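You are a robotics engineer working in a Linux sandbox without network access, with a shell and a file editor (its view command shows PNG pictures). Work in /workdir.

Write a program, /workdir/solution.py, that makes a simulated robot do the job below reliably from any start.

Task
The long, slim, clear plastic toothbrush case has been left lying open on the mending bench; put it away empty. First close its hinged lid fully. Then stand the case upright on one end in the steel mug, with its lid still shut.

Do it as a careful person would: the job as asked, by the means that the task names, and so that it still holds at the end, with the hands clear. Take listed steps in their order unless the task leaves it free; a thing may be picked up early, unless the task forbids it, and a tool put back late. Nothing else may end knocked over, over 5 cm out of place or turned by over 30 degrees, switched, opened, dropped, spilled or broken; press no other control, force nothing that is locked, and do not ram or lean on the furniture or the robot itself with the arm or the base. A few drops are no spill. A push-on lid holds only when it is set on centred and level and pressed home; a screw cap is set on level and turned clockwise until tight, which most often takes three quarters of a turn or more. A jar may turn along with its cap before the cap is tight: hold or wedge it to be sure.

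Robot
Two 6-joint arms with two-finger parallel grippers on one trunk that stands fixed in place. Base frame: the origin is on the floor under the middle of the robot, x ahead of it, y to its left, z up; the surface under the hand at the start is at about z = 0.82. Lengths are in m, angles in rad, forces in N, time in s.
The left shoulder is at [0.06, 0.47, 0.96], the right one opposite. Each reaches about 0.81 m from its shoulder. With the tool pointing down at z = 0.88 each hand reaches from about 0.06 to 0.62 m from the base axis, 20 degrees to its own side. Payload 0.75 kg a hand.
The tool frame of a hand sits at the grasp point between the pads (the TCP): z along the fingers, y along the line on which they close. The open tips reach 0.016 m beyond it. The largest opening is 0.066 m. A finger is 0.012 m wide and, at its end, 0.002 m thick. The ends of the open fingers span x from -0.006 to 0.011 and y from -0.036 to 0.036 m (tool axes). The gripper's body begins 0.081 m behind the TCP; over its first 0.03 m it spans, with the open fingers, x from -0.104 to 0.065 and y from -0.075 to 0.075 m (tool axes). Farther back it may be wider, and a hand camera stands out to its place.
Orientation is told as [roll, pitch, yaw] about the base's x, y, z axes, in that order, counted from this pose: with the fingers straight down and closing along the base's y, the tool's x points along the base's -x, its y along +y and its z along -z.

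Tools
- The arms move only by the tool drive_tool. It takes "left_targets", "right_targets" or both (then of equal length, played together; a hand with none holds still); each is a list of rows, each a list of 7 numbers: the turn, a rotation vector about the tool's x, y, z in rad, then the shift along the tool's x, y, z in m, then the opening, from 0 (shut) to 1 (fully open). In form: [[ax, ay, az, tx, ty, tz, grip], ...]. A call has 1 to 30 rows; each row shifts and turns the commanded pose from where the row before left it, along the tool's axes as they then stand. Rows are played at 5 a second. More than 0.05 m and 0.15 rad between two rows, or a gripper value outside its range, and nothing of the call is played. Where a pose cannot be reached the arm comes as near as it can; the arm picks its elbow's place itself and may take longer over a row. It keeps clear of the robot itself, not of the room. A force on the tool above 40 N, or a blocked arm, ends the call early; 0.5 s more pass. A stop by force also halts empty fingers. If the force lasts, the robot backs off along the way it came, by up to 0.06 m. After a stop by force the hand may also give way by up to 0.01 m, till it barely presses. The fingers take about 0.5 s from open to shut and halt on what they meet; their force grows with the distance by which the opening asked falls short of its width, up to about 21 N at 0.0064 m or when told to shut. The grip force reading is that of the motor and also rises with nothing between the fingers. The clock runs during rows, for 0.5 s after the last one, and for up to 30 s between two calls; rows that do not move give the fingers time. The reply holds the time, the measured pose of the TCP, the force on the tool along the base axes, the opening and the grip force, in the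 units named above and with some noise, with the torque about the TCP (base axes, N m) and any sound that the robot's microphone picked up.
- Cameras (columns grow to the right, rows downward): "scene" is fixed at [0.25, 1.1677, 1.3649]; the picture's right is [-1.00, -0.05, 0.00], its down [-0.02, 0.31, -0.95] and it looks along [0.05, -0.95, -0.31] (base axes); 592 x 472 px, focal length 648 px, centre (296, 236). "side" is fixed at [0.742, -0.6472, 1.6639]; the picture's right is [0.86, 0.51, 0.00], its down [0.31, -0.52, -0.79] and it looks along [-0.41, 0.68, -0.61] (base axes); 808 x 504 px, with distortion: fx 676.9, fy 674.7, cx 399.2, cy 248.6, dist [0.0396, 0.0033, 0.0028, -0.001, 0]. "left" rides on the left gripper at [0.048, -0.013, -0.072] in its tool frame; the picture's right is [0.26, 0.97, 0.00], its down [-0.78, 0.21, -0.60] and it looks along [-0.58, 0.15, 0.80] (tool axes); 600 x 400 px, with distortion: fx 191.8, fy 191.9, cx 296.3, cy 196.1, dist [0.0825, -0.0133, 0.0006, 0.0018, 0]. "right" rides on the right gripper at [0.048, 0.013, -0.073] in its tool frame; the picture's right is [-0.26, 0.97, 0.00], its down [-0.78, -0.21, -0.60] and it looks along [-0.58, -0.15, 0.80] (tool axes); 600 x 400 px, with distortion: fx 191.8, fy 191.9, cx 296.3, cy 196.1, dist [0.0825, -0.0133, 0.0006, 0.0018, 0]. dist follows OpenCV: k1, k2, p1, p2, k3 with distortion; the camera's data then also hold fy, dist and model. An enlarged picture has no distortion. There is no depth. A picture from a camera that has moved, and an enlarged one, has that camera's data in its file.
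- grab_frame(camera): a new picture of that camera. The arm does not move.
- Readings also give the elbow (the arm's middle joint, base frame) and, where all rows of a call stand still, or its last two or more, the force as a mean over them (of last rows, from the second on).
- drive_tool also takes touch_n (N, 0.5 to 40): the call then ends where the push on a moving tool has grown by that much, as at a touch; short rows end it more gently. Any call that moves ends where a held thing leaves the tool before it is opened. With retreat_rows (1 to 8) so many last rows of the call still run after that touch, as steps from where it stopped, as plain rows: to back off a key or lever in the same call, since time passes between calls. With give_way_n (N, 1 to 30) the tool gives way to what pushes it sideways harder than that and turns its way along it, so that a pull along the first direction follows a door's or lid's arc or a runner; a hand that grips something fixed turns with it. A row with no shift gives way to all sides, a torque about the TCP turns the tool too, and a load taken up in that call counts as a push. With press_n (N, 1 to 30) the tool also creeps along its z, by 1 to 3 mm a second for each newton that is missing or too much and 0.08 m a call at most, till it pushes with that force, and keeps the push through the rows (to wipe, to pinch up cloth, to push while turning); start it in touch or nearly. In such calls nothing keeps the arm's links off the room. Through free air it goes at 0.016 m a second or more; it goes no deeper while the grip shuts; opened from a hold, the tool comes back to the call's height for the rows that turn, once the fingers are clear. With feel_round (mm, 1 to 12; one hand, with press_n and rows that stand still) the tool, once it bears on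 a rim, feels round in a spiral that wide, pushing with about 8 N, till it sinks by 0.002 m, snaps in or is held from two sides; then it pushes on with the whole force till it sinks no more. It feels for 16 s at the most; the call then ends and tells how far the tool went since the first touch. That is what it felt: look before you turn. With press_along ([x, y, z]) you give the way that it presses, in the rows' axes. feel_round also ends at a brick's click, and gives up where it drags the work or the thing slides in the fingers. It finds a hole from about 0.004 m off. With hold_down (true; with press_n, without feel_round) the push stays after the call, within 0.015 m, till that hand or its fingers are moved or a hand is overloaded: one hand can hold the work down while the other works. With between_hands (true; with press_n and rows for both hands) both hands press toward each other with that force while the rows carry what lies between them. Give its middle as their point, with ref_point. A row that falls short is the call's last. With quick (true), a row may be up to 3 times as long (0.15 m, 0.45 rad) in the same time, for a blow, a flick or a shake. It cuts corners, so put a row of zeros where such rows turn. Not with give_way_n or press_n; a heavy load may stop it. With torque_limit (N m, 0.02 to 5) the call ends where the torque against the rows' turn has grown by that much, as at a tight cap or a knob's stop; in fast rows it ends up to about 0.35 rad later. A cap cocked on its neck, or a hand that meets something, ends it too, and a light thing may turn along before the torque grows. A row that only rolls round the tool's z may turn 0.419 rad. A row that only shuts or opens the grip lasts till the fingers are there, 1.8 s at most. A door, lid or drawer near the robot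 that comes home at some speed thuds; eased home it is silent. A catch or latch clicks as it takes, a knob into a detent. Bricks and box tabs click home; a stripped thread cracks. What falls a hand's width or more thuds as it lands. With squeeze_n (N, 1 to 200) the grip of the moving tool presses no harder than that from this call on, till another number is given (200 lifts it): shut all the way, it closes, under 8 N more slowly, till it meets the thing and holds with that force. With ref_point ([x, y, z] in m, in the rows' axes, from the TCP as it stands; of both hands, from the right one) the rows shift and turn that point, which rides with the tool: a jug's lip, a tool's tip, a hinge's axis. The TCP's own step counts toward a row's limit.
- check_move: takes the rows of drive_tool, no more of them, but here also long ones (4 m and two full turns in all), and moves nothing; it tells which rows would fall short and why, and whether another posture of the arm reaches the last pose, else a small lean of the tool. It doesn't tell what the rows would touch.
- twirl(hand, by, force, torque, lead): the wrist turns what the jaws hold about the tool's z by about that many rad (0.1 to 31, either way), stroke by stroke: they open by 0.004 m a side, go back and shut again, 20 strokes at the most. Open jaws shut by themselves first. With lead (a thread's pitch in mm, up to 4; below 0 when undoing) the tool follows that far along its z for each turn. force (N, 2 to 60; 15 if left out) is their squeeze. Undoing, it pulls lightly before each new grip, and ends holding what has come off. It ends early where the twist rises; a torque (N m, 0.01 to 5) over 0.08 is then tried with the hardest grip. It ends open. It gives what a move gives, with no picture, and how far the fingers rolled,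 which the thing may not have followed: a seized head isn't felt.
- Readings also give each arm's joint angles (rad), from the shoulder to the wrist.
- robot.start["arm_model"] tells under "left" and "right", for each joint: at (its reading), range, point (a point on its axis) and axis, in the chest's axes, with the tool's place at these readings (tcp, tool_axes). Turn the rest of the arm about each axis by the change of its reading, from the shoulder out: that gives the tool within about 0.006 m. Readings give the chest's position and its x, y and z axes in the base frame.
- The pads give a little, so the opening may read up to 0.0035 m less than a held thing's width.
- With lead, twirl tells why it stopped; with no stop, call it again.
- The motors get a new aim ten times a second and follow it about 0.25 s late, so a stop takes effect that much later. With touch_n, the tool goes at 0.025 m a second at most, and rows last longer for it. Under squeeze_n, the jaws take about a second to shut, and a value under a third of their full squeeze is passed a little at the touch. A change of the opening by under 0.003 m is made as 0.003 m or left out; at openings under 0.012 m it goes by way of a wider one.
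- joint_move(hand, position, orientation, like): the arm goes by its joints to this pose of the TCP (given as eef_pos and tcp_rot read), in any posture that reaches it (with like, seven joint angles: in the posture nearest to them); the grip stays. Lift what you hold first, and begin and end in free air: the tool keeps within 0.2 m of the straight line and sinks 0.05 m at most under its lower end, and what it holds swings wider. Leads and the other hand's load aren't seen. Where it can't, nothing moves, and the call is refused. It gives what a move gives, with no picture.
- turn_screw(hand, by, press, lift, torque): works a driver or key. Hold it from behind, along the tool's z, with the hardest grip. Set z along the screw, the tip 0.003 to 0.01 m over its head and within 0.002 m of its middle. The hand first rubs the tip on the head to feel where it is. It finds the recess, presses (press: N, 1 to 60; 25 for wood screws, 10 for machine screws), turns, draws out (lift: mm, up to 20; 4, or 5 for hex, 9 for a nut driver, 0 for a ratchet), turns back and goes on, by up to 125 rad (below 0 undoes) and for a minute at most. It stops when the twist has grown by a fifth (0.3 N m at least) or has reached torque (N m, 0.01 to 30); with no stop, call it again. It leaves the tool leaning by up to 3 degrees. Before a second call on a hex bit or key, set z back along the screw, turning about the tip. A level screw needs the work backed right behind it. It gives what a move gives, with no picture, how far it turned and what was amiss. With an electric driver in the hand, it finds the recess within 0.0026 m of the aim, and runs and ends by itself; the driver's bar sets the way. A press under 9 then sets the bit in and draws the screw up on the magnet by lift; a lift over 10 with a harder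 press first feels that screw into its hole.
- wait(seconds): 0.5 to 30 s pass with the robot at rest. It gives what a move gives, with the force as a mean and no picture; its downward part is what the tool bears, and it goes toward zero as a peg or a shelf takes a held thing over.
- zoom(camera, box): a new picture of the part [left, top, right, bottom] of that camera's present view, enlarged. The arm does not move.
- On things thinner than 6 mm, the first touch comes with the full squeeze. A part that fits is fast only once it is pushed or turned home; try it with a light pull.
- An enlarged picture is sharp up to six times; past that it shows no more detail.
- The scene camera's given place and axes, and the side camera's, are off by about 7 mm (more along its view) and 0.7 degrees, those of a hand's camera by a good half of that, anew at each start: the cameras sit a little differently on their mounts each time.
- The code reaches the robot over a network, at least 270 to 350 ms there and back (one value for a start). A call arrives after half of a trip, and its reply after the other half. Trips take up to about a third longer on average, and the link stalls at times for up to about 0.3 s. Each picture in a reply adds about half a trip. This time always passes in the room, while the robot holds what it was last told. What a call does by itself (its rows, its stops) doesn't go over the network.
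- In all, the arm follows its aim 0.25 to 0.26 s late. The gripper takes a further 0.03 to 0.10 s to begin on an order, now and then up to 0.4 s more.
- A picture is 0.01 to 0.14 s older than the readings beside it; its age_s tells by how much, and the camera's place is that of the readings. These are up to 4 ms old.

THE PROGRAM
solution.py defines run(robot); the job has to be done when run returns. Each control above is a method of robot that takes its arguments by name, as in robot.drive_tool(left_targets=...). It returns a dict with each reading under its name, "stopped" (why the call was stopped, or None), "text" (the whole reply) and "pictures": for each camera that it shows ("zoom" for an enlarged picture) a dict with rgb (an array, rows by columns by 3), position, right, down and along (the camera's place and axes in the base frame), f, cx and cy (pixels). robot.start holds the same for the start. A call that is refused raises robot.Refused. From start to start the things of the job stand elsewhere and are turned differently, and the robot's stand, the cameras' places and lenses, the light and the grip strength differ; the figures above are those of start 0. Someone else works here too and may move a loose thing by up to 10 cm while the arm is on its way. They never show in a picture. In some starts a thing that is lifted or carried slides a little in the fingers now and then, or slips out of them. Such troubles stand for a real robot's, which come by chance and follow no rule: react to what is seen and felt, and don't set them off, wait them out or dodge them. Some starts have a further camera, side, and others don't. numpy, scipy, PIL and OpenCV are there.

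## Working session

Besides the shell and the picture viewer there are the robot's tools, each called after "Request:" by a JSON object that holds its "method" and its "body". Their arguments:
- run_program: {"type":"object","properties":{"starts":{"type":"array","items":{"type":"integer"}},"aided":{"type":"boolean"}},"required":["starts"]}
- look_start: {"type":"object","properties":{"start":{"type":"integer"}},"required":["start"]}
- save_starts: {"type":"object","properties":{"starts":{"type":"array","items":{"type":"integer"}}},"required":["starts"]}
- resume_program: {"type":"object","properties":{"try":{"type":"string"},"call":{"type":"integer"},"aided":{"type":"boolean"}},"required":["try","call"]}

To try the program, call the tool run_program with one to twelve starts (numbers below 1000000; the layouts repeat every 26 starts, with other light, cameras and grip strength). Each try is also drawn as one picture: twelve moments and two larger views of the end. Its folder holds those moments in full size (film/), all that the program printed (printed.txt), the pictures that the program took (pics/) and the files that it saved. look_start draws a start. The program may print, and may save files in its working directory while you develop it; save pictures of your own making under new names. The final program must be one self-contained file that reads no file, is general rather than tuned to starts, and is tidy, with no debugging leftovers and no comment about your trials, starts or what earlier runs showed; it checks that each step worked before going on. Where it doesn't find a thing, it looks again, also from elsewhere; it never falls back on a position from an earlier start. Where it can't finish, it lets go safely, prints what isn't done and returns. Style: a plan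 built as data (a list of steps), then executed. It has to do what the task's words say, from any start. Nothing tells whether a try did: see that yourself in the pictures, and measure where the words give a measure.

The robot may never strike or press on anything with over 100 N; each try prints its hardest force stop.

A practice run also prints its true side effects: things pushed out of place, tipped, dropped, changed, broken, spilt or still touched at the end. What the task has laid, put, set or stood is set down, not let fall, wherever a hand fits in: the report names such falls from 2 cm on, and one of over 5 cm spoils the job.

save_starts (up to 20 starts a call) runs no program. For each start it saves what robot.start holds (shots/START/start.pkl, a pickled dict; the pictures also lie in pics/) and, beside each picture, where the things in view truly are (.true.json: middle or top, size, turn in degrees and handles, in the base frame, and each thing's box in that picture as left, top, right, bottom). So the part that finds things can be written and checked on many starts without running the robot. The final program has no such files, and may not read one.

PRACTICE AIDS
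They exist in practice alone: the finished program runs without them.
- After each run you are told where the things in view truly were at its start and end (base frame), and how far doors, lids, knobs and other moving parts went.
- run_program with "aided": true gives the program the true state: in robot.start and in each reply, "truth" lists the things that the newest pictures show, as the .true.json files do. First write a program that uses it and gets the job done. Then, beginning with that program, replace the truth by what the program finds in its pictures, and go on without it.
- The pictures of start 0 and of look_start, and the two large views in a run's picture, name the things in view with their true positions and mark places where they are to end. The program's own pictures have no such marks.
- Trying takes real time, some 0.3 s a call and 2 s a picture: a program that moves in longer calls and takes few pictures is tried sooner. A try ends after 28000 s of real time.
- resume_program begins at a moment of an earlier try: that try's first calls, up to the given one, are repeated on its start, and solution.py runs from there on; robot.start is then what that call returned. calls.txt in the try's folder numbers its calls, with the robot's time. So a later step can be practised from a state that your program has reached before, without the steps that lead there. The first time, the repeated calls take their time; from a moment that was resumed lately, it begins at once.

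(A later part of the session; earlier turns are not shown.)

```bash
cd /workdir; cat src/c_see.py; sed -n 150,200p runs/016_start35/trace.txt | cut -c1-200; cat runs/016_start35/printed.txt; ls runs/016_start35 runs/016_start35/film
```

```text
# ---------------------------------------------------------------- pictures

def grid(*axes):
    return np.array(list(product(*axes)), float)


def blur(image, sigma):
    return cv2.GaussianBlur(image.astype(np.float32), (0, 0), sigma)


def ramp(value, low, high):
    return np.clip((value - low) / (high - low), 0, 1)


CELL = 0.003
XS, YS = np.arange(0.12, 0.75, CELL), np.arange(-0.85, 0.85, CELL)


def convolve(image, kernel):
    return cv2.filter2D(np.float32(image), -1, np.float32(kernel), borderType=cv2.BORDER_CONSTANT)


def finger_shapes(opening):
    """The two fingers as wedges, in the tool's frame."""
    wedge = np.vstack([grid((-0.001, 0.0095), [0], [0.015]), grid((-0.026, 0.0235), (0.0065, 0.034), [-0.058])])
    return [(wedge + [0, opening / 2, 0]) * [1, side, 1] for side in (-1, 1)]


class View:
    """A picture, freed of distortion, with its camera and what each pixel says about the wood.

    Its tint is a mix of the colour channels in which the wood's grain cancels,
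    so that clear plastic stands out as a step above the bench's level.
    """

    def __init__(self, picture, arm=None):
        self.camera, self.arm = camera_of(picture) + (arm.pose.R @ arm.skew if arm else 0), arm
        self.focal, self.centre = picture["f"], np.array([picture["cx"], picture["cy"]])
        rgb, seen = picture["rgb"], np.full(picture["rgb"].shape[:2], 255, np.uint8)
        if picture.get("dist") is not None:
            lens = np.array([[self.focal, 0, self.centre[0]], [0, picture["fy"], self.centre[1]], [0, 0, 1]])
            plain = np.array([[self.focal, 0, self.centre[0]], [0, self.focal, self.centre[1]], [0, 0, 1]])
            rgb, seen = (cv2.undistort(image, lens, np.array(picture["dist"]), None, plain) for image in (rgb, seen))
        for finger in finger_shapes(arm.opening) if arm else ():
            cv2.fillConvexPoly(seen, cv2.convexHull(self.project(arm.pose.place(finger)).round().astype(np.int32)), 0)
        self.seen = cv2.erode(seen, np.ones((5, 5), np.uint8)) == 255
        self.logs = red, green, blue = np.moveaxis(np.log(blur(rgb, 0.8) + 8), -1, 0)
        self.glare = ramp(red, np.log(252), np.log(260))
        tint, sure = self.against_wood(self.on_bench() & (red - blue > 0.2) & (red > np.log(60)))
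        light, warmth = (np.median(image[sure]) if sure.any() else 9.0 for image in (green, red - blue))
        self.tint = tint = np.float32(np.minimum(tint, 0.7) * (1 - self.glare))
        self.wood = np.float32((1 - ramp(tint, 0.04, 0.09)) * self.seen)
        self.clear = np.float32(ramp(tint, 0.04, 0.09) * ramp(green - light, -1.3, -0.9) * self.seen)
        self.bare = self.wood * (red - blue > 0.55 * warmth)
        self.litter = self.seen & (np.maximum(green, blue) - red > 0.35)

    def on_bench(self):
        rows, columns = np.indices(self.seen.shape)
        rays = np.dstack([columns - self.centre[0], rows - self.centre[1], np.full(rows.shape, self.focal)])
        rays = rays @ self.camera.R.T
        ahead = self.camera.p[0] + rays[..., 0] * (TABLE - self.camera.p[2]) / np.minimum(rays[..., 2], -1e-3)
        return self.seen & (ahead > 0.28) & (ahead < 0.6) & (rays[..., 2] < 0)

    def against_wood(self, wood):
        """The grain-free mix, less its level on the wood round about; and the pixels that are surely wood."""
        red, green, blue = self.logs
        if wood.sum() < 500:
            return np.ones_like(red), np.zeros_like(wood)
        tint = green - red / 0.65
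        wood = wood & (tint < np.percentile(tint[wood], 40) + 0.12)
        inner = cv2.erode(wood.astype(np.uint8), np.ones((9, 9), np.uint8)) > 0
        if inner.sum() > 500:
            grain_red, grain_green = ((channel - blur(channel, 3))[inner] for channel in (red, green))
            tint = green - red / np.clip(grain_red @ grain_green / (grain_green @ grain_green), 0.5, 0.8)
        level = usual = np.percentile(tint[wood], 45)
        for slack in (0.07, 0.05, 0.04):
            weight = np.float32(self.seen & (np.abs(tint - level + 0.04) < slack + 0.04) & (red - blue > 0.15))
            sums = [cv2.resize(blur(cv2.resize(image, None, fx=0.25, fy=0.25, interpolation=cv2.INTER_AREA), 6),
                               red.shape[::-1]) for image in (weight * (tint - usual), weight)]
            level = usual + sums[0] / (sums[1] + 0.01)
        return tint - level, wood

    def project(self, points):
        local = (points - self.camera.p) @ self.camera.R
        return self.centre + self.focal * local[..., :2] / np.maximum(local[..., 2:], 0.005)

    def sample(self, image, pixels):
        return ndimage.map_coordinates(image, np.moveaxis(pixels[..., ::-1], -1, 0), np.float32, order=1)

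    def from_above(self, images, z, xs=XS, ys=YS):
        """The images as they fall on a level grid at height z."""
        pixels = self.project(np.stack(np.broadcast_arrays(xs[:, None], ys, z), -1))
        return [self.sample(image, pixels) for image in images]

    def pixels_across(self, length, point):
        return length * self.focal / norm(point - self.camera.p)


# ---------------------------------------------------------------- outlines

def silhouette(view, frames, shapes):
    """Points on the outline of some convex shapes: their shape, their place on it and the outward normal."""
    corners = [view.project(frame.place(shape)).astype(np.float32) for frame, shape in zip(frames, shapes)]
    hulls = [cv2.convexHull(pixels, returnPoints=False)[:, 0] for pixels in corners]
    found = []
    for part, (shape, pixels, hull) in enumerate(zip(shapes, corners, hulls)):
        for a, b in zip(hull, np.roll(hull, -1)):
            run = pixels[b] - pixels[a]
            count = int(min(norm(run) / 2.5, norm(shape[b] - shape[a]) / 0.004) + 0.7)
            for share in (np.arange(count) + 0.5) / max(count, 1):
                found.append([part, *(shape[a] + share * (shape[b] - shape[a])), *(run[::-1] * [1, -1] / norm(run))])
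    found = np.array(found).reshape(-1, 6)
    parts, points, normals = found[:, 0].astype(int), found[:, 1:4], found[:, 4:]
    beyond = view.project(Pose.stack(frames)[parts].place(points[:, None])[:, 0]) + 3 * normals
    outer = [all(cv2.pointPolygonTest(pixels[hull], pixel.tolist(), False) < 0 for pixels, hull in zip(corners, hulls))
             for pixel in beyond]
    return parts[outer], points[outer], normals[outer]


def mounting_error(view):
    """How far a hand's camera sits from its stated place, along the tool's axes, by where the dark fingers show."""
    tool, light, error = view.arm.pose, np.exp(view.logs).mean(0), np.zeros(3)
    _, points, normals = silhouette(view, [tool, tool], finger_shapes(view.arm.opening))
    points, normals = tool.place(points[points[:, 2] > -0.026]), normals[points[:, 2] > -0.026]
    for step, count, gap in ((0.002, 10, 3), (0.0008, 4, 1), (0.0003, 3, 1)):
        errors = error + step * grid(*[range(-count, count + 1)] * 3)
        pixels = view.project(points - errors[:, None])
        contrast = view.sample(light, pixels + gap * normals) - view.sample(light, pixels - gap * normals)
        error = errors[np.tanh(contrast / 60).mean(1).argmax()]
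    return error @ tool.R


def nearest_steps(view, pixels, normals, reach):
    """How far out along each normal the tint steps down to bare wood, and how clearly it does."""
    offsets = np.arange(-reach - 4, reach + 4.1, 0.5)
    lines = pixels[:, None] + offsets[:, None] * normals[:, None]
    tint, seen, clear = (view.sample(image, lines) for image in (view.tint, view.seen, view.clear))
    fall = tint[:, 6:-10] - tint[:, 10:-6]
    peak = fall >= ndimage.maximum_filter1d(fall, 5, axis=1)
    bare = 1 - ramp(np.minimum(tint[:, 13:-3], tint[:, 16:]), 0.05, 0.25)
    worth = ramp(fall, 0.01, 0.06) * peak * bare * seen[:, 12:-4] * clear[:, 5:-11]
    best = (worth * (1 - 0.4 * (offsets[8:-8] / reach) ** 2)).argmax(1)
    return offsets[8:-8][best], worth[np.arange(len(best)), best]


def fit_outline(view, frames_of, shapes, start, spread, reach):
    """Move a model onto the outline of the clear plastic.

    Gives the share of the outline in view that agrees, the model's numbers,
    and the share of the whole outline that agrees.
    """
    start, spread = np.asarray(start, float), np.asarray(spread, float)
    change = np.zeros(len(start))

    def pixels_of(change):
        frames = Pose.stack(frames_of(start + change * spread))[part]
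        return view.project(frames.place(points[:, None])[:, 0])

    reach = np.clip(reach, 4, 30)
    for reach in (reach, 0.7 * reach + 1, 0.3 * reach + 2, 3, None):
        part, points, normals = silhouette(view, frames_of(start + change * spread), shapes)
        if len(part) < 8:
            return 0.0, start, 0.0
        pixels = pixels_of(change)
        offsets, worth = nearest_steps(view, pixels, normals, reach or 1.5)
        if reach is None or worth.sum() < 4:
            break
        goal, softness = (normals * pixels).sum(1) + offsets, max(1.0, reach / 5)
        for _ in range(4):
            misses = (normals * pixels_of(change)).sum(1) - goal
            slopes = np.column_stack([(normals * pixels_of(change + 0.01 * unit)).sum(1) - goal - misses
                                      for unit in np.eye(len(start))]) / 0.01
            weights = 0.4 * worth / (softness ** 2 + misses ** 2)
            change = change - np.linalg.solve(slopes.T * weights @ slopes + np.eye(len(start)),
                                              slopes.T * weights @ misses + change)
    shown = view.sample(view.seen, pixels + 4 * normals) * view.sample(view.seen, pixels - 4 * normals) > 0.9
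    outside = np.max([view.sample(view.wood, pixels + out * normals) for out in (3, 5)], 0)
    inside = view.sample(view.bare, pixels - 2.5 * normals)
    votes, strain = (np.sqrt(worth) * (0.3 + 0.7 * outside) - 2 * inside)[shown].sum(), 0.004 * change @ change
    return votes / max(shown.sum(), 0.35 * len(part)) - strain, start + change * spread, votes / len(part) - strain


# ---------------------------------------------------------------- the case

def rounded_box(height):
    quarter = np.array([[LENGTH / 2, WIDTH / 2 - 0.005], [LENGTH / 2 - 0.0015, WIDTH / 2 - 0.0015],
                        [LENGTH / 2 - 0.005, WIDTH / 2]])
    return np.array([[*(corner * signs), z] for corner in quarter for signs in grid((-1, 1), (-1, 1))
                     for z in (0, height)])


@dataclass(frozen=True)
class Case:
    """The case on the bench. Its frame lies under the middle of its lower part, with the hinge towards +y.

    The lower part is the tray, or the lid if the case has tipped over; the other part is the flap.
    """

    x: float
    y: float
    yaw: float
    opening: float
    bottom: float = TRAY
    z: float = TABLE
    roll: float = 0.0
    pitch: float = 0.0

    @property
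    def flap(self):
        return TRAY + LID - self.bottom

    @property
    def frame(self):
        return Pose([self.x, self.y, self.z], rz(self.yaw))

    @property
    def middle(self):
        return np.mean([part.p[:2] for part in self.parts()], 0)

    def centred(self, x, y, yaw):
        turned = replace(self, x=0.0, y=0.0, yaw=yaw)
        return replace(turned, x=x - turned.middle[0], y=y - turned.middle[1])

    def at(self, frame):
        return replace(self, x=frame.p[0], y=frame.p[1], z=frame.p[2], yaw=np.arctan2(frame.R[1, 0], frame.R[0, 0]))

    def shifted(self, along, aside):
        return self.at(self.frame @ Pose([along, aside, 0]))

    def parts(self):
        """The frames of the lower part and the flap, as they appear to a camera that is read slightly askew."""
        lower = self.frame @ Pose(R=rx(self.roll) @ ry(self.pitch))
        return [lower, lower @ Pose([0, WIDTH / 2, self.bottom], rx(-self.opening)) @ Pose([0, -WIDTH / 2, 0])]


def fit_case(view, guess, slack, hinge=0.0):
    """The case near a guess that may be off by `slack` metres and, in its hinge, by `hinge` radians."""
    names = ("x", "y", "yaw", "opening", "z", "roll", "pitch")
    guess = replace(guess, pitch=0.0)
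    heave = 0.004 + 0.03 * norm((guess.frame.p - view.camera.p)[:2])

    def case_of(numbers):
        case = replace(guess, **dict(zip(names, numbers)))
        return replace(case, opening=max(case.opening, 0.0), z=TABLE + np.clip(case.z - TABLE, -2.2 * heave, 2.2 * heave))

    agreement, numbers, evidence = fit_outline(
        view, lambda numbers: case_of(numbers).parts(), [rounded_box(guess.bottom), rounded_box(guess.flap)],
        [getattr(guess, name) for name in names], [slack, slack, 6 * slack, hinge, heave, 0.04, 0.04],
        view.pixels_across(slack, guess.frame.p))
    return agreement, case_of(numbers), evidence


def refit_case(view, guess, slack, hinge=0.0):
    """The same, tried from several places, since an outline easily settles on the long sides alone."""

    def best_of(seeds):
        return max((fit_case(view, seed, slack, hinge) for seed in seeds),
                   key=lambda fit: 0.25 * fit[0] + 0.75 * fit[2] - 1.2 * norm(fit[1].frame.p - guess.frame.p))[:2]

    _, case = best_of([guess.shifted(0, aside) for aside in (0, -slack, slack)]
                      + [replace(guess, opening=guess.opening + 1.5 * hinge)])
    along = (case.frame.inverse() @ guess.frame).p[0]
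    case = replace(guess, x=case.x, y=case.y, yaw=case.yaw, opening=case.opening)
    return best_of(case.shifted(along + shift, 0) for shift in (0, -0.018, 0.018, -0.04, 0.04))


def streaks(view, count):
    """The likeliest places and directions of a long clear thing with wood on both sides."""
    clear, wood = view.from_above([view.clear, view.wood], TABLE + 0.018)
    scores, yaws = [], np.arange(0, 180, 7.5) * DEG
    for yaw in yaws:
        along, across = np.tensordot(rz(-yaw)[:2, :2], np.mgrid[-45:46, -45:46] * CELL, 1)

        def mean(image, middle, half):
            patch = (np.abs(along - middle[0]) < half[0]) & (np.abs(across - middle[1]) < half[1])
            return convolve(image, patch / patch.sum())

        left, right = (np.maximum(mean(wood, (0, side * 0.031), (0.08, 0.004)) * 0.9,
                                  mean(wood, (0, side * 0.05), (0.08, 0.005))) for side in (-1, 1))
        ends = sum(mean(wood, (side * 0.12, 0), (0.008, 0.014)) for side in (-1, 1))
        core = mean(clear, (0, 0), (0.088, 0.012)) + 0.2 * mean(clear, (0, 0), (0.097, 0.024))
        scores.append(core ** 4 * (np.minimum(left, right) + 0.2 * (left + right) + 0.3 * ends))
    best, found = np.max(scores, 0) * ((XS > 0.22) & (XS < 0.62))[:, None], []
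    for _ in range(count):
        i, j = np.unravel_index(best.argmax(), best.shape)
        if best[i, j] < 0.15:
            break
        found.append((XS[i], YS[j], yaws[np.argmax([score[i, j] for score in scores])]))
        best[np.hypot(XS[:, None] - XS[i], YS - YS[j]) < 0.05] = 0
    return found


POSTURES = [Case(0, 0, 0, 110 * DEG), Case(0, 0, 0, 55 * DEG), Case(0, 0, 0, 0.0),
            Case(0, 0, 0, 110 * DEG, LID, TABLE + 0.005, -15 * DEG), Case(0, 0, 0, 55 * DEG, LID)]


def find_case(view, expected, postures=POSTURES):
    """The case that agrees best with a picture, in the expected posture unless another is clearly better."""

    def fit(fitter, guess):
        agreement, case = fitter(view, guess, 0.02, min(guess.opening, 12 * DEG))[:2]
        turned = np.cos(case.yaw - expected.yaw) < 0 and expected.opening < FOLDED
        possible = 0.2 < case.x < BACK_LIMIT and case.opening < 135 * DEG
        return agreement - 0.1 * turned - (not possible), case, guess

    def polished(postures, places, count):
        guesses = [posture.centred(x, y, yaw + end) for posture, (x, y, yaw), end in product(postures, places, (0, np.pi))]
        fits = sorted((fit(fit_case, guess) for guess in guesses), key=lambda fit: -fit[0])[:count]
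        return [fit(refit_case, replace(guess, x=case.x, y=case.y, yaw=case.yaw))[:2] for _, case, guess in fits]

    places = streaks(view, 2)
    nearby = [(*expected.shifted(0, aside).middle, expected.yaw) for aside in np.arange(-3, 4) * 0.025]
    fits = polished([expected], places + nearby, 4)
    agreement, case = max(fits, key=lambda fit: fit[0])
    surprise = 0.17 if expected.bottom == TRAY else 0.0
    if agreement < 0.92 - surprise:
        others = polished(postures, places + [(*case.middle, case.yaw)], 3)
        fits += [(agreement - surprise, case) for agreement, case in others if agreement > 0.68]
    return max(fits, key=lambda fit: fit[0])


def consensus(fits, dead_ends=()):
    """The case that most cameras agree on, at the mean of their places, and how much speaks for it."""
    weights = np.array([max(agreement, 0.01) ** 2 for agreement, _ in fits])
    middles = np.array([case.middle for _, case in fits])
    shares = weights * (norm(middles[:, None] - middles) < 0.07)
    support = shares.sum(1) - [0.5 * sum(norm(middle - end) < 0.05 for end in dead_ends) for middle in middles]
    best = (support + weights).argmax()
    case = fits[best][1]
    return support[best], case.centred(*np.average(middles, 0, shares[best]), case.yaw)


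def fit_held(view, tool, grip):
    """Where the tool really is in the frame of the shut case that it holds, if it was thought to be at `grip`."""

    def slid(numbers):
        return Pose(grip.p + numbers[:3], turn(numbers[3:]) @ grip.R)

    fits = [fit_outline(view, lambda numbers: [tool @ slid(numbers).inverse()], [rounded_box(TRAY + LID)],
                        [along, 0, out, 0, swing, 0], [0.012, 0.002, 0.006, 0.03, 0.08, 0.03], 25)
            for along, out, swing in product((0, -0.025, 0.025), (0, 0.013, 0.026), (0, -0.15, 0.15, -0.3, 0.3))]
    agreement, numbers, _ = max(fits, key=lambda fit: fit[0] - 0.4 * abs(fit[1][4]) - 3 * norm(fit[1][:3]))
    return agreement, slid(numbers)


def bare_bench(views, case):
    """A test of whether points lie on bare wood, the place of the case included."""
    bare, litter = np.max([view.from_above([view.bare, view.litter], TABLE) for view in views], 0) > 0.5
    cells = case.frame.inverse().place(np.stack(np.broadcast_arrays(XS[:, None], YS, case.z), -1))
    bare |= (np.abs(cells[..., 0]) < LENGTH / 2 + 0.03) & (np.abs(cells[..., 1]) < 0.06) & (XS[:, None] > 0.3)
    free = ndimage.binary_closing(bare, iterations=2) & ~ndimage.binary_dilation(litter, iterations=5)

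    def share(points):
        cells = (points[..., :2].reshape(-1, 2) - [XS[0], YS[0]]) / CELL
        return ndimage.map_coordinates(free, cells.T, float, order=0).mean()

    return share


def front_edge(views):
    """How far ahead the bench begins, by the camera that puts it farthest."""
    edges = []
    for view in views:
        wood = ndimage.uniform_filter(view.from_above([view.bare], TABLE)[0], 9)[:, np.abs(YS) < 0.3] > 0.45
        edges.append(np.percentile(XS[wood.argmax(0)], 40))
    return np.clip(max(edges), 0.29, 0.35)


# ---------------------------------------------------------------- the mug

RIM, STANDING = TABLE + MUG_HEIGHT, TABLE + LENGTH + 0.01


def rims(view, z, xs=XS, ys=YS):
    """For each cell of a level grid, how well the edges round it line up to the mug's rim."""
    cell = xs[1] - xs[0]
    seen, *colours = view.from_above([view.seen, *view.logs], z, xs, ys)
    seen = cv2.erode(seen, np.ones((5, 5))) > 0.9
    slopes = [np.gradient(blur(colour, max(0.5, 0.0007 / cell))) for colour in colours]
    edges = np.mean([(along + 1j * across) ** 2 for along, across in slopes], 0)
    edges *= seen / (np.abs(edges) + (33 * cell) ** 2)
    steps = np.arange(-int(0.04 / cell), int(0.04 / cell) + 1) * cell
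    offsets = steps[:, None] + 1j * steps
    ring = np.exp(-0.5 * ((np.abs(offsets) - MUG_RADIUS + 0.001) / max(0.0012, 0.6 * cell)) ** 2)
    ring /= ring.sum()
    radial = ring * np.exp(2j * np.angle(offsets))
    return (convolve(edges.real, radial.real) + convolve(edges.imag, radial.imag)) / np.maximum(convolve(seen, ring), 0.7)


def find_mug(views):
    """Where most cameras see a rim, and by how much that place leads the next."""
    votes = sum(blur(ndimage.maximum_filter(ramp(rims(view, RIM), 0.25, 0.7), 13 if view.arm else 9), 2) for view in views)
    votes *= ((XS > 0.25) & (XS < 0.62))[:, None]
    i, j = np.unravel_index(votes.argmax(), votes.shape)
    return votes[i, j] - votes[np.hypot(XS[:, None] - XS[i], YS - YS[j]) > 0.06].max(), np.array([XS[i], YS[j], RIM])


def fit_rim(view, guess, slack):
    """The middle of the rim, within `slack` metres of a guess, and how clearly it shows."""
    xs, ys = (middle + np.arange(-slack - 0.04, slack + 0.04, 0.001) for middle in guess[:2])
    fits = []
    for z in RIM + np.arange(-0.016, 0.017, 0.004):
        score = rims(view, z, xs, ys)[40:-40, 40:-40]
        i, j = np.unravel_index(score.argmax(), score.shape)
        fits.append((score[i, j] - 200 * (z - RIM) ** 2, np.array([xs[40 + i], ys[40 + j], z])))
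    return max(fits, key=lambda fit: fit[0])


def mouth_tint(view, rim):
    """How blue-green the mug's mouth looks, as it does with the case in it. Not a number if the rim does not show."""
    clarity, rim = fit_rim(view, rim, 0.04)
    pixels = view.project(rim + grid(*[np.linspace(-0.012, 0.012, 5)] * 2, [0]))
    red, green, blue = (np.exp(view.sample(channel, pixels)) for channel in view.logs)
    return np.median((green + blue) / 2 - red) if clarity > 0.42 and view.sample(view.seen, pixels).all() else np.nan


def lies_apart(views, rim):
    """Whether several cameras see the shut case on the bench, other than in line with the mug."""
    fits = []
    for view in views:
        agreement, case = find_case(view, POSTURES[2], postures=[])
        sight = np.linspace(view.camera.p, case.frame.p, 100)
        fits.append((agreement * (norm(sight[:, :2] - rim[:2]).min() > 0.05), case))
    return consensus(fits)[0] > 1.1
TAKE
   271.6 r 13 [213 -298 1141] lag [3 2 1] F [5 5 7] w 0.0 | [386 -87 831] y-34.0 t0 lid -0.0 mug [501 150] 
   275.6 l 16 [327 -55 905] lag [-1 -2 1] F [-6 18 0] w 0.066 | [386 -87 831] y-34.0 t0 lid -0.0 mug [501 150] 
 #47 track 0.91 0.384 -0.098 z+2 y-37 op0 b22 r1 p-2
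   277.9 l 3 [337 -65 880] lag [-0 -1 1] F [-5 9 3] w 0.066 | [386 -87 831] y-34.0 t0 lid -0.0 mug [501 150] 
 #48 track 0.89 0.381 -0.099 z+2 y-37 op0 b22 r-1 p-2
   280.0 l 2 [343 -70 862] lag [0 0 1] F [-8 17 2] w 0.066 | [386 -87 831] y-34.0 t0 lid -0.0 mug [501 150] 
 #49 track 0.81 0.380 -0.099 z+2 y-37 op0 b22 r-2 p-2
   282.3 l 2 [349 -76 847] lag [-0 -0 1] F [-8 19 3] w 0.066 | [386 -87 831] y-34.0 t0 lid -0.0 mug [501 150] 
 #50 track 0.56 0.387 -0.108 z+5 y-37 op0 b22 r-7 p-2
   284.8 l 3 [356 -85 849] lag [-0 0 1] F [-11 22 1] w 0.066 | [386 -87 831] y-34.0 t0 lid -0.0 mug [501 150] 
   286.5 l 1 [357 -85 849] lag [1 0 1] F [-9 22 2] w 0.0354 | [385 -91 831] y-33.0 t0 lid -0.0 mug [501 150] 
   288.1 l 4 [357 -84 882] lag [0 1 -6] F [-2 1 -9] w 0.0354 | [384 -90 864] y-33.0 t0 lid -0.0 mug [501 150] 
 #51 fit_held 0.30 end moved [-8 4 -4] 0.8s
RECHECK
 #55 find_mug 0.68 [0.498 0.155 0.908] 0.2s
 #55 fit_rim 0.78 [0.48  0.178 0.9  ] 0.1s
 #55 mouth_tint -2 0.1s
 #55 fit_rim 0.26 [0.458 0.194 0.908] 0.1s
 #55 mouth_tint nan 0.1s
 #55 fit_rim 0.00 [0.458 0.115 0.908] 0.1s
 #55 mouth_tint nan 0.1s
 #55 fit_rim 0.85 [0.505 0.147 0.904] 0.1s
 #55 mouth_tint -5 0.1s
ERECT
   298.6 l 28 [518 87 1078] lag [2 2 1] F [2 -2 5] w 0.0354 | [529 78 1064] y-133.0 t93 lid -0.0 mug [501 150] 
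 #56 fit_held 0.97 end moved [-5 3 -2] 0.7s
AIM
   301.2 l 3 [528 158 1067] lag [2 -0 -4] F [20 -8 0] w 0.0354 | [541 149 1053] y-111.0 t93 lid -0.0 mug [501 150] 
 #57 fit_rim 0.55 [0.498 0.155 0.896] 0.1s
   303.6 l 4 [495 165 1045] lag [1 -0 -5] F [18 -4 -0] w 0.0354 | [508 156 1031] y-110.0 t93 lid -0.0 mug [501 150] 
 #58 fit_rim 0.66 [0.495 0.153 0.896] 0.1s
   305.4 l 2 [491 163 1036] lag [0 -0 -1] F [2 1 7] w 0.0354 | [506 154 1022] y-102.0 t94 lid -0.0 mug [501 150] 
 #59 fit_rim 0.69 [0.495 0.151 0.892] 0.1s
LOWER
   307.2 l 2 [492 161 1027] lag [1 -0 -1] F [3 1 5] w 0.0354 | [506 152 1013] y-102.0 t94 lid -0.0 mug [501 150] 
   308.6 l 3 [491 161 1016] lag [1 -0 -1] F [2 0 6] w 0.0354 | [506 152 1002] y-101.0 t94 lid -0.0 mug [501 150] 
   309.7 l 1 [492 161 1009] lag [1 -0 -2] F [2 -0 7] w 0.0354 | [507 152 995] y-100.0 t94 lid -0.0 mug [501 150] 
   310.9 l 2 [492 161 1004] lag [1 -0 -1] F [4 -1 6] w 0.0354 | [507 152 990] y-100.0 t94 lid -0.0 mug [501 150] 
   312.2 l 2 [490 161 997] lag [-0 -0 -1] F [3 -0 6] w 0.0354 | [507 152 984] y-100.0 t94 lid -0.0 mug [501 150] 
   313.4 l 2 [490 161 989] lag [-0 -0 -1] F [3 1 6] w 0.0354 | [507 152 976] y-100.0 t94 lid -0.0 mug [501 150] 
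   314.6 l 2 [491 161 980] lag [-0 -0 -1] F [2 0 6] w 0.0354 | [508 153 965] y-99.0 t94 lid -0.0 mug [501 150] 
   315.9 l 2 [490 161 969] lag [-1 -0 -2] F [2 -0 5] w 0.0354 | [507 152 955] y-103.0 t93 lid -0.0 mug [501 150] 
   317.1 l 2 [490 161 962] lag [-0 -0 -1] F [3 0 6] w 0.0354 | [508 152 947] y-102.0 t93 lid -0.0 mug [502 151] 
 #60 fit_rim 0.70 [0.492 0.147 0.896] 0.1s
   318.9 l 2 [485 154 954] lag [-0 0 -6] F [16 -6 -5] w 0.0354 | [503 147 938] y-31.0 t91 lid -0.0 mug [502 151] 
   320.2 l 2 [485 155 950] lag [-0 1 -3] F [2 1 5] w 0.0354 | [503 147 934] y-5.0 t90 lid -0.0 mug [502 151] 
   321.2 l 1 [485 154 946] lag [-0 0 -1] F [3 0 6] w 0.0354 | [503 147 930] y-7.0 t90 lid -0.0 mug [502 151] 
   322.2 l 1 [485 154 941] lag [0 0 -2] F [3 1 5] w 0.0354 | [504 147 925] y-4.0 t90 lid -0.0 mug [502 151] 
   323.3 l 1 [485 153 938] lag [0 -1 -0] F [4 0 6] w 0.0354 | [504 146 922] y-12.0 t91 lid -0.0 mug [502 151] 
   324.4 l 1 [486 152 937] lag [1 -1 5] F [4 -0 9] w 0.0352 | [505 146 921] y-2.0 t90 lid -0.0 mug [502 151] 
fold: the case is not where it was
fold: the case is not where it was
fold: the case is not where it was
fold: the case is not where it was
Done: the case is shut and stands in the mug.
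runs/016_start35:
calls.txt
film
film.png
log.pkl
pics
printed.txt
solution.py
trace.txt

runs/016_start35/film:
00_0s.png
01_27s.png
02_50s.png
03_67s.png
04_91s.png
05_123s.png
06_160s.png
07_193s.png
08_229s.png
09_272s.png
10_305s.png
11_340s.png
```

View /workdir/runs/016_start35/film.png

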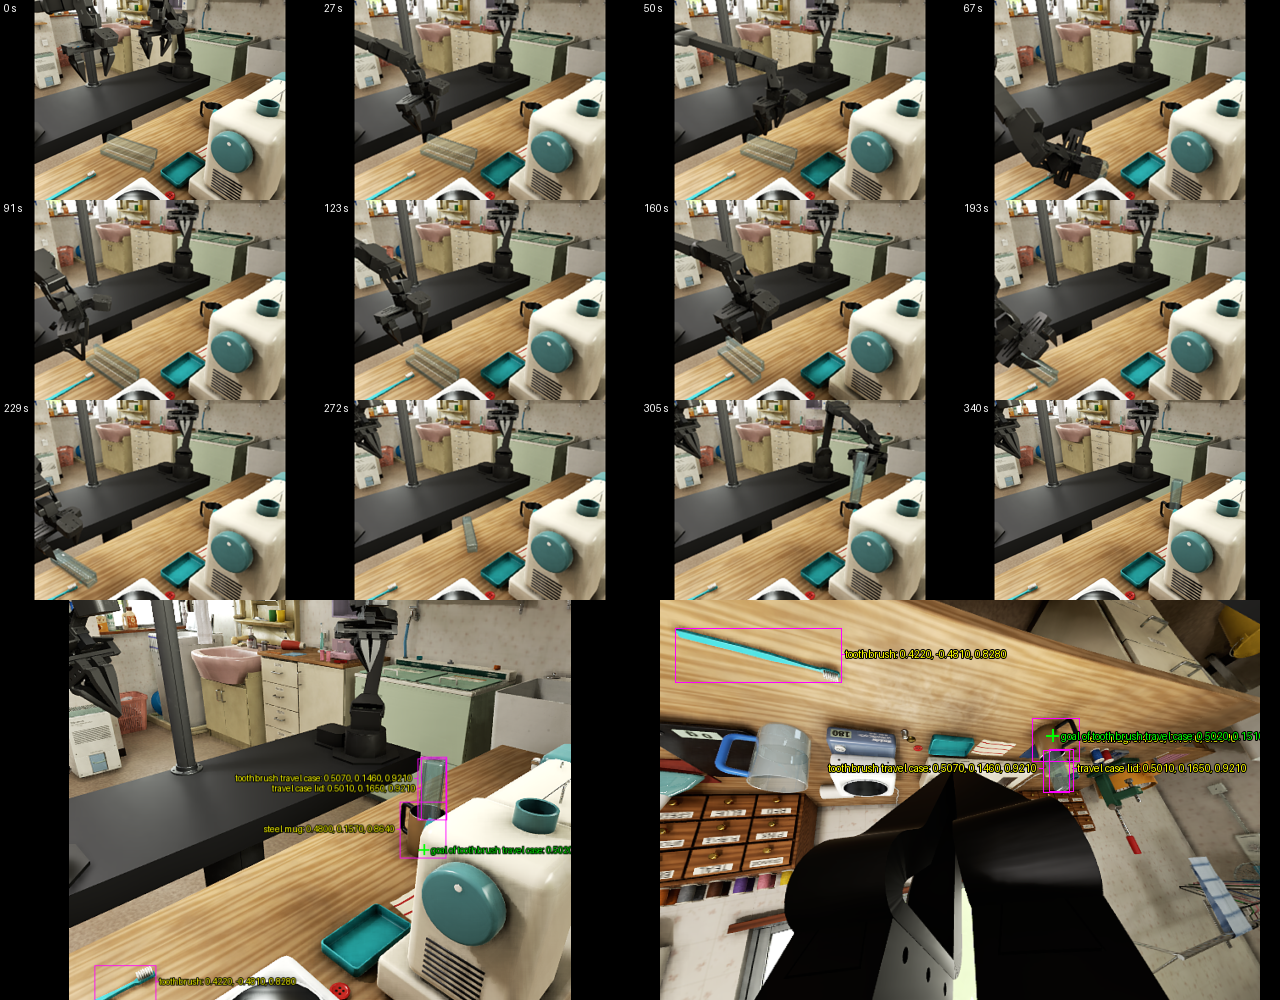

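```bash
cd /workdir; cat t7.py; cat tv.py; cat lg.py; cat folds.py; cat ev5.py
```

```text
from tv import *
# t7.py run:idx,... : track fits drawn
ims=[];lab=[];C={}
for w in sys.argv[1].split(','):
    r,i=w.split(':'); L=C.setdefault(r,load(r)); e=L[int(i)]; v=view(e); c0=Case(**e['case'])
    a,c=refit_case(v,c0,0.014,8*DEG*(c0.opening>0))
    t=tcase(e); t=replace(t,yaw=t.yaw+np.pi*(np.cos(t.yaw-c0.yaw)<0)); b,c2=fit_case(v,t,0.012,0.1*(t.opening>0.1))[:2]
    ims+= [maps(v),dcase(v,c),dcase(v,c2)]; lab+=[w,'%.2f '%a+show(c),'T %.2f '%b+show(c2)]
mont(ims,'v/a.png',3,0.9,lab)
from lg import *
import time,sys
exec(''.join(open('src/'+f).read() for f in('a_geom.py','c_see.py')))
np.set_printoptions(precision=3,suppress=True,linewidth=200)
class A:
    def __init__(s,e):
        r,h=e['reading'],e['cam']; s.opening=r[h+'_grip_width']; s.skew=e.get('skew',np.zeros(3))
        s.pose=Pose(r[h+'_eef_pos'],Rotation.from_euler('xyz',r[h+'_tcp_rot']).as_matrix()@TOOL_DOWN)
def view(e):
    v=View(e['pic'],A(e) if e['cam'] in('left','right') else None); p=e['pic']; im=bgr(e)
    if p.get('dist') is not None:
        im=cv2.undistort(im,np.array([[p['f'],0,p['cx']],[0,p['fy'],p['cy']],[0,0,1]]),np.array(p['dist']),None,np.array([[p['f'],0,p['cx']],[0,p['f'],p['cy']],[0,0,1]]))
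    v.im=im; return v
def maps(v):
    im=v.im.copy().astype(float); im[...,0]+=120*v.clear; im[...,1]+=40*v.wood; im[~v.seen]=im[~v.seen]*0.8+[0,0,50]
    return np.clip(im,0,255).astype(np.uint8)
def draw(v,frames,shapes,im,k=1):
    part,pts,n=silhouette(v,frames,shapes)
    if not len(part): return
    px=v.project(Pose.stack(frames)[part].place(pts[:,None])[:,0]); off,hit=nearest_steps(v,px,n,2)
    for p,h in zip(px,hit): cv2.circle(im,tuple(int(x) for x in np.clip(((p+.5)*k-.5)*8,-1e5,1e5)),8,(0,int(255*min(1,2*h)),int(255*min(1,2-2*h))),-1,cv2.LINE_AA,3)
def dcase(v,c,im=None):
    if im is None: im=v.im.copy();im[~v.seen]=im[~v.seen]*0.8+[0,0,50]
    draw(v,c.parts(),[rounded_box(c.bottom),rounded_box(c.flap)],im); return im
def tcase(e):
    c=e['T']['toothbrush travel case'];return Case(*c['centre'][:2],c['yaw']*DEG,e['T']['travel case lid']['now']*DEG)
def tmug(e):
    m=e['T']['steel mug']; return np.array(m['centre'][:2])+0.023*rz(m['yaw']*DEG)[:2,0]
def show(c): return '%.3f %.3f z%+.0f y%.0f op%.0f b%d r%.0f p%.0f'%(c.x,c.y,1000*(c.z-TABLE),wrap(c.yaw)/DEG,c.opening/DEG,c.bottom*1000,c.roll/DEG,c.pitch/DEG)
def shots(starts):
    import json
    for s in starts:
        st=pickle.load(open(f'shots/{s}/start.pkl','rb')); T={}
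        for f in glob.glob(f'shots/{s}/pics/*.true.json'):
            for t in json.load(open(f))['things']: T[t['name']]=t
        for cam,p in st['pictures'].items(): yield dict(run='shot_%d'%s,tag='start',cam=cam,pic=p,T=T,reading=st)
import pickle,glob,cv2,numpy as np
from mont import mont
def load(pat):
    out=[]
    for d in sorted(glob.glob('runs/'+pat)):
        try: L=pickle.load(open(d+'/log.pkl','rb'))
        except Exception: continue
        for i,e in enumerate(L): e['run']=d[5:];e['i']=i;out.append(e)
    return out
def bgr(e): return np.ascontiguousarray(e['pic']['rgb'][...,::-1])
import glob,re,sys
for f in sorted(glob.glob('runs/%s/trace.txt'%sys.argv[1])):
    L=open(f).read().split('\n'); step=''
    for i,l in enumerate(L):
        if l.isupper() and ' ' not in l: step=l
        m=re.search(r' w (0\.0\d+) ',l)
        if step=='FOLD' and m and 0.02<float(m.group(1))<0.04 and float((re.search(r' w ([\d.]+) ',L[i-1]) or [0,1])[1])<0.025 and abs(float(m.group(1))-float(re.search(r' w ([\d.]+) ',L[i-1])[1]))>0.008:
            def g(k):
                m=re.search(r'\[(\S+) (\S+) (\S+)\] lag \[(.*?)\].*w (\S+) \| \[(\S+) (\S+) (\S+)\] y(\S+) t(\S+) lid (\S+)',L[k]); return m.groups() if m else None
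            a,b,c,d=g(i-1),g(i),g(i+1),g(i+2)
            if not(a and b and c and d): continue
            z=[re.search(r' z(\S+) ',x)[1] for x in L[:i] if 'track' in x][-1:]
            print(f[5:-10].ljust(12),'z',z,'tcp z',a[2],'lag',a[3].ljust(9),'->',b[3].ljust(9),'w',a[4],'lid',a[10],b[10],c[10],d[10],'tilt',a[9],b[9],c[9],d[9],'moved',round(((float(c[5])-float(b[5]))**2+(float(c[6])-float(b[6]))**2)**.5), round(((float(d[5])-float(c[5]))**2+(float(d[6])-float(c[6]))**2)**.5))
import sys
from tv import *
from multiprocessing import Pool
if len(sys.argv)>2: exec(open(sys.argv[2]).read())
import os
def one(d):
    out=[]; prev=None
    for e in load(d[5:]):
        if e['tag'] not in('fold','sweep','press','take','relay') or e['zoom'] or e['run']=='013_start3': continue
        c0=Case(**e['case']); t=tcase(e)
        if e['T']['toothbrush travel case'].get('tilt',0)>4 or (e['tag']=='take' and e['grip']): continue
        t=replace(t,yaw=t.yaw+np.pi*(np.cos(t.yaw-c0.yaw)<0))
        if norm((t.frame.p-c0.frame.p)[:2])>0.03: continue
        v=view(e); h=8*DEG*(c0.opening>0)
        r=refit_case(v,c0,0.014,h); a,c=r[0],r[1]; d=(t.frame.inverse()@c.frame).p*1000
        rng=np.random.default_rng(e['i']); g=c0.shifted(rng.choice([-1,1])*rng.uniform(0.02,0.04),0)
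        r=refit_case(v,g,0.014,h); d2=(t.frame.inverse()@r[1].frame).p*1000
        out.append((e['run'],e['i'],a,*d,(c.opening-t.opening)/DEG,r[0],d2[0],(g.frame.inverse()@t.frame).p[0]*1000))
    return out
if __name__=='__main__':
    R=sum(Pool(2).map(one,sorted(glob.glob('runs/'+sys.argv[1]))),[])
    X=np.array([r[2:] for r in R]); print(len(X))
    print('agree',np.percentile(X[:,0],[0,2,5,10,25,50]))
    for k,n in((1,'along'),(2,'aside'),(3,'z'),(4,'open'),(6,'along shifted')): print(n,np.percentile(np.abs(X[:,k]),[50,75,90,97,100]))
    print('along>25:',[(r[0],r[1],round(r[2],2),round(r[3])) for r in R if abs(r[3])>25])
    print('shifted>25:',sum(abs(r[8])>25 for r in R),'low',[(r[0],r[1],round(r[2],2)) for r in R if r[2]<0.5])
```

```bash
cd /workdir; python t7.py 016_start35:9,016_start35:11,016_start35:13,016_start35:33; python folds.py '01[456]*'
```

```text
014_start1   z ['-5'] tcp z 866 lag -0 1 4    -> 0 1 4     w 0.0082 lid 51.6 51.3 51.3 51.3 tilt 0 0 0 0 moved 0 0
014_start14  z ['-2'] tcp z 873 lag -0 2 6    -> 1 -0 2    w 0.0096 lid 52.7 52.5 52.5 52.5 tilt 0 0 0 0 moved 0 0
014_start15  z ['+2'] tcp z 871 lag 2 -0 2    -> 2 -1 2    w 0.0098 lid 52.3 52.3 52.3 52.3 tilt 0 0 0 0 moved 0 0
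014_start16  z ['+10'] tcp z 877 lag -1 0 1    -> -1 -0 1   w 0.0102 lid 64.9 64.9 64.9 64.9 tilt 13 0 0 0 moved 0 0
014_start16  z ['+13'] tcp z 876 lag -1 -0 -5  -> -2 -0 -4  w 0.0107 lid 51.1 50.9 50.9 50.9 tilt 8 0 0 0 moved 0 0
014_start3   z ['-5'] tcp z 860 lag -0 -0 -0  -> -0 1 2    w 0.0115 lid 37.9 41.9 41.9 42.8 tilt 0 0 6 18 moved 20 8
014_start4   z ['-0'] tcp z 870 lag 1 1 3     -> 1 1 1     w 0.0088 lid 56.8 56.6 56.6 56.6 tilt 0 0 0 0 moved 0 0
015_start17  z ['+8'] tcp z 880 lag 0 2 3     -> 0 2 3     w 0.0118 lid 53.4 53.3 53.3 53.3 tilt 0 0 0 0 moved 0 0
015_start18  z ['-5'] tcp z 874 lag 7 -1 10   -> 6 -1 10   w 0.009 lid 56.5 56.2 51.2 51.2 tilt 0 0 0 0 moved 4 0
015_start19  z ['-1'] tcp z 879 lag -1 3 7    -> -2 1 0    w 0.0116 lid 41.7 40.4 40.4 40.4 tilt 6 0 0 0 moved 0 0
015_start20  z ['-6'] tcp z 868 lag 1 -1 2    -> 1 -1 2    w 0.008 lid 53.7 53.4 53.4 53.4 tilt 0 0 0 0 moved 0 0
015_start21  z ['-15'] tcp z 871 lag 10 2 15   -> 5 4 9     w 0.0069 lid 50.4 46.4 46.4 46.5 tilt 0 0 0 0 moved 13 6
015_start22  z ['-0'] tcp z 870 lag 2 -1 1    -> 2 -1 1    w 0.0099 lid 54.8 54.5 54.5 54.5 tilt 3 0 0 0 moved 0 0
015_start23  z ['+3'] tcp z 875 lag 0 0 -0    -> -1 -1 -2  w 0.0088 lid 61.3 61.0 61.0 61.0 tilt 0 0 0 0 moved 0 0
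015_start24  z ['-4'] tcp z 874 lag 3 -1 8    -> -0 -3 3   w 0.009 lid 54.4 54.2 53.7 53.7 tilt 0 0 0 0 moved 4 0
015_start25  z ['-4'] tcp z 869 lag 1 3 4     -> 2 2 5     w 0.0076 lid 52.5 52.0 52.0 52.0 tilt 0 0 0 0 moved 0 0
016_start26  z ['+0'] tcp z 870 lag -0 -1 4   -> 2 1 3     w 0.0086 lid 55.4 55.2 55.2 55.2 tilt 0 0 0 0 moved 0 0
016_start28  z ['-3'] tcp z 874 lag 3 1 7     -> 2 1 7     w 0.0088 lid 56.8 56.5 56.0 56.0 tilt 0 0 0 0 moved 3 0
016_start31  z ['+2'] tcp z 877 lag 2 1 7     -> 2 1 7     w 0.0095 lid 65.7 65.3 65.2 65.2 tilt 0 0 0 0 moved 1 0
016_start32  z ['-5'] tcp z 874 lag -0 1 -0   -> -1 1 -1   w 0.0099 lid 57.6 57.0 57.0 57.0 tilt 6 0 0 0 moved 0 0
016_start33  z ['-3'] tcp z 878 lag 3 0 11    -> -1 1 4    w 0.0097 lid 54.3 53.9 52.8 52.8 tilt 0 0 0 0 moved 6 0
016_start34  z ['-1'] tcp z 874 lag 4 -2 7    -> 2 1 4     w 0.0083 lid 53.0 52.7 52.7 52.7 tilt 0 0 0 0 moved 0 0
016_start35  z ['-14'] tcp z 860 lag 1 2 4     -> 0 3 8     w 0.012 lid 37.2 51.2 52.2 92.2 tilt 3 15 17 34 moved 28 6
016_start35  z ['-13'] tcp z 862 lag 2 3 4     -> 3 5 8     w 0.0115 lid 38.9 39.0 39.1 39.2 tilt 0 3 31 0 moved 47 1
016_start36  z ['-1'] tcp z 870 lag 2 -2 1    -> 2 -1 1    w 0.0086 lid 56.5 56.4 56.4 56.4 tilt 0 0 0 0 moved 0 0
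016_start37  z ['-1'] tcp z 872 lag 1 -1 1    -> 1 -1 1    w 0.0088 lid 53.3 53.2 53.2 53.2 tilt 2 0 0 0 moved 0 0
016_start39  z ['+1'] tcp z 869 lag 1 -1 0    -> 1 -1 0    w 0.0087 lid 52.1 51.9 51.9 51.9 tilt 0 0 0 0 moved 0 0
```

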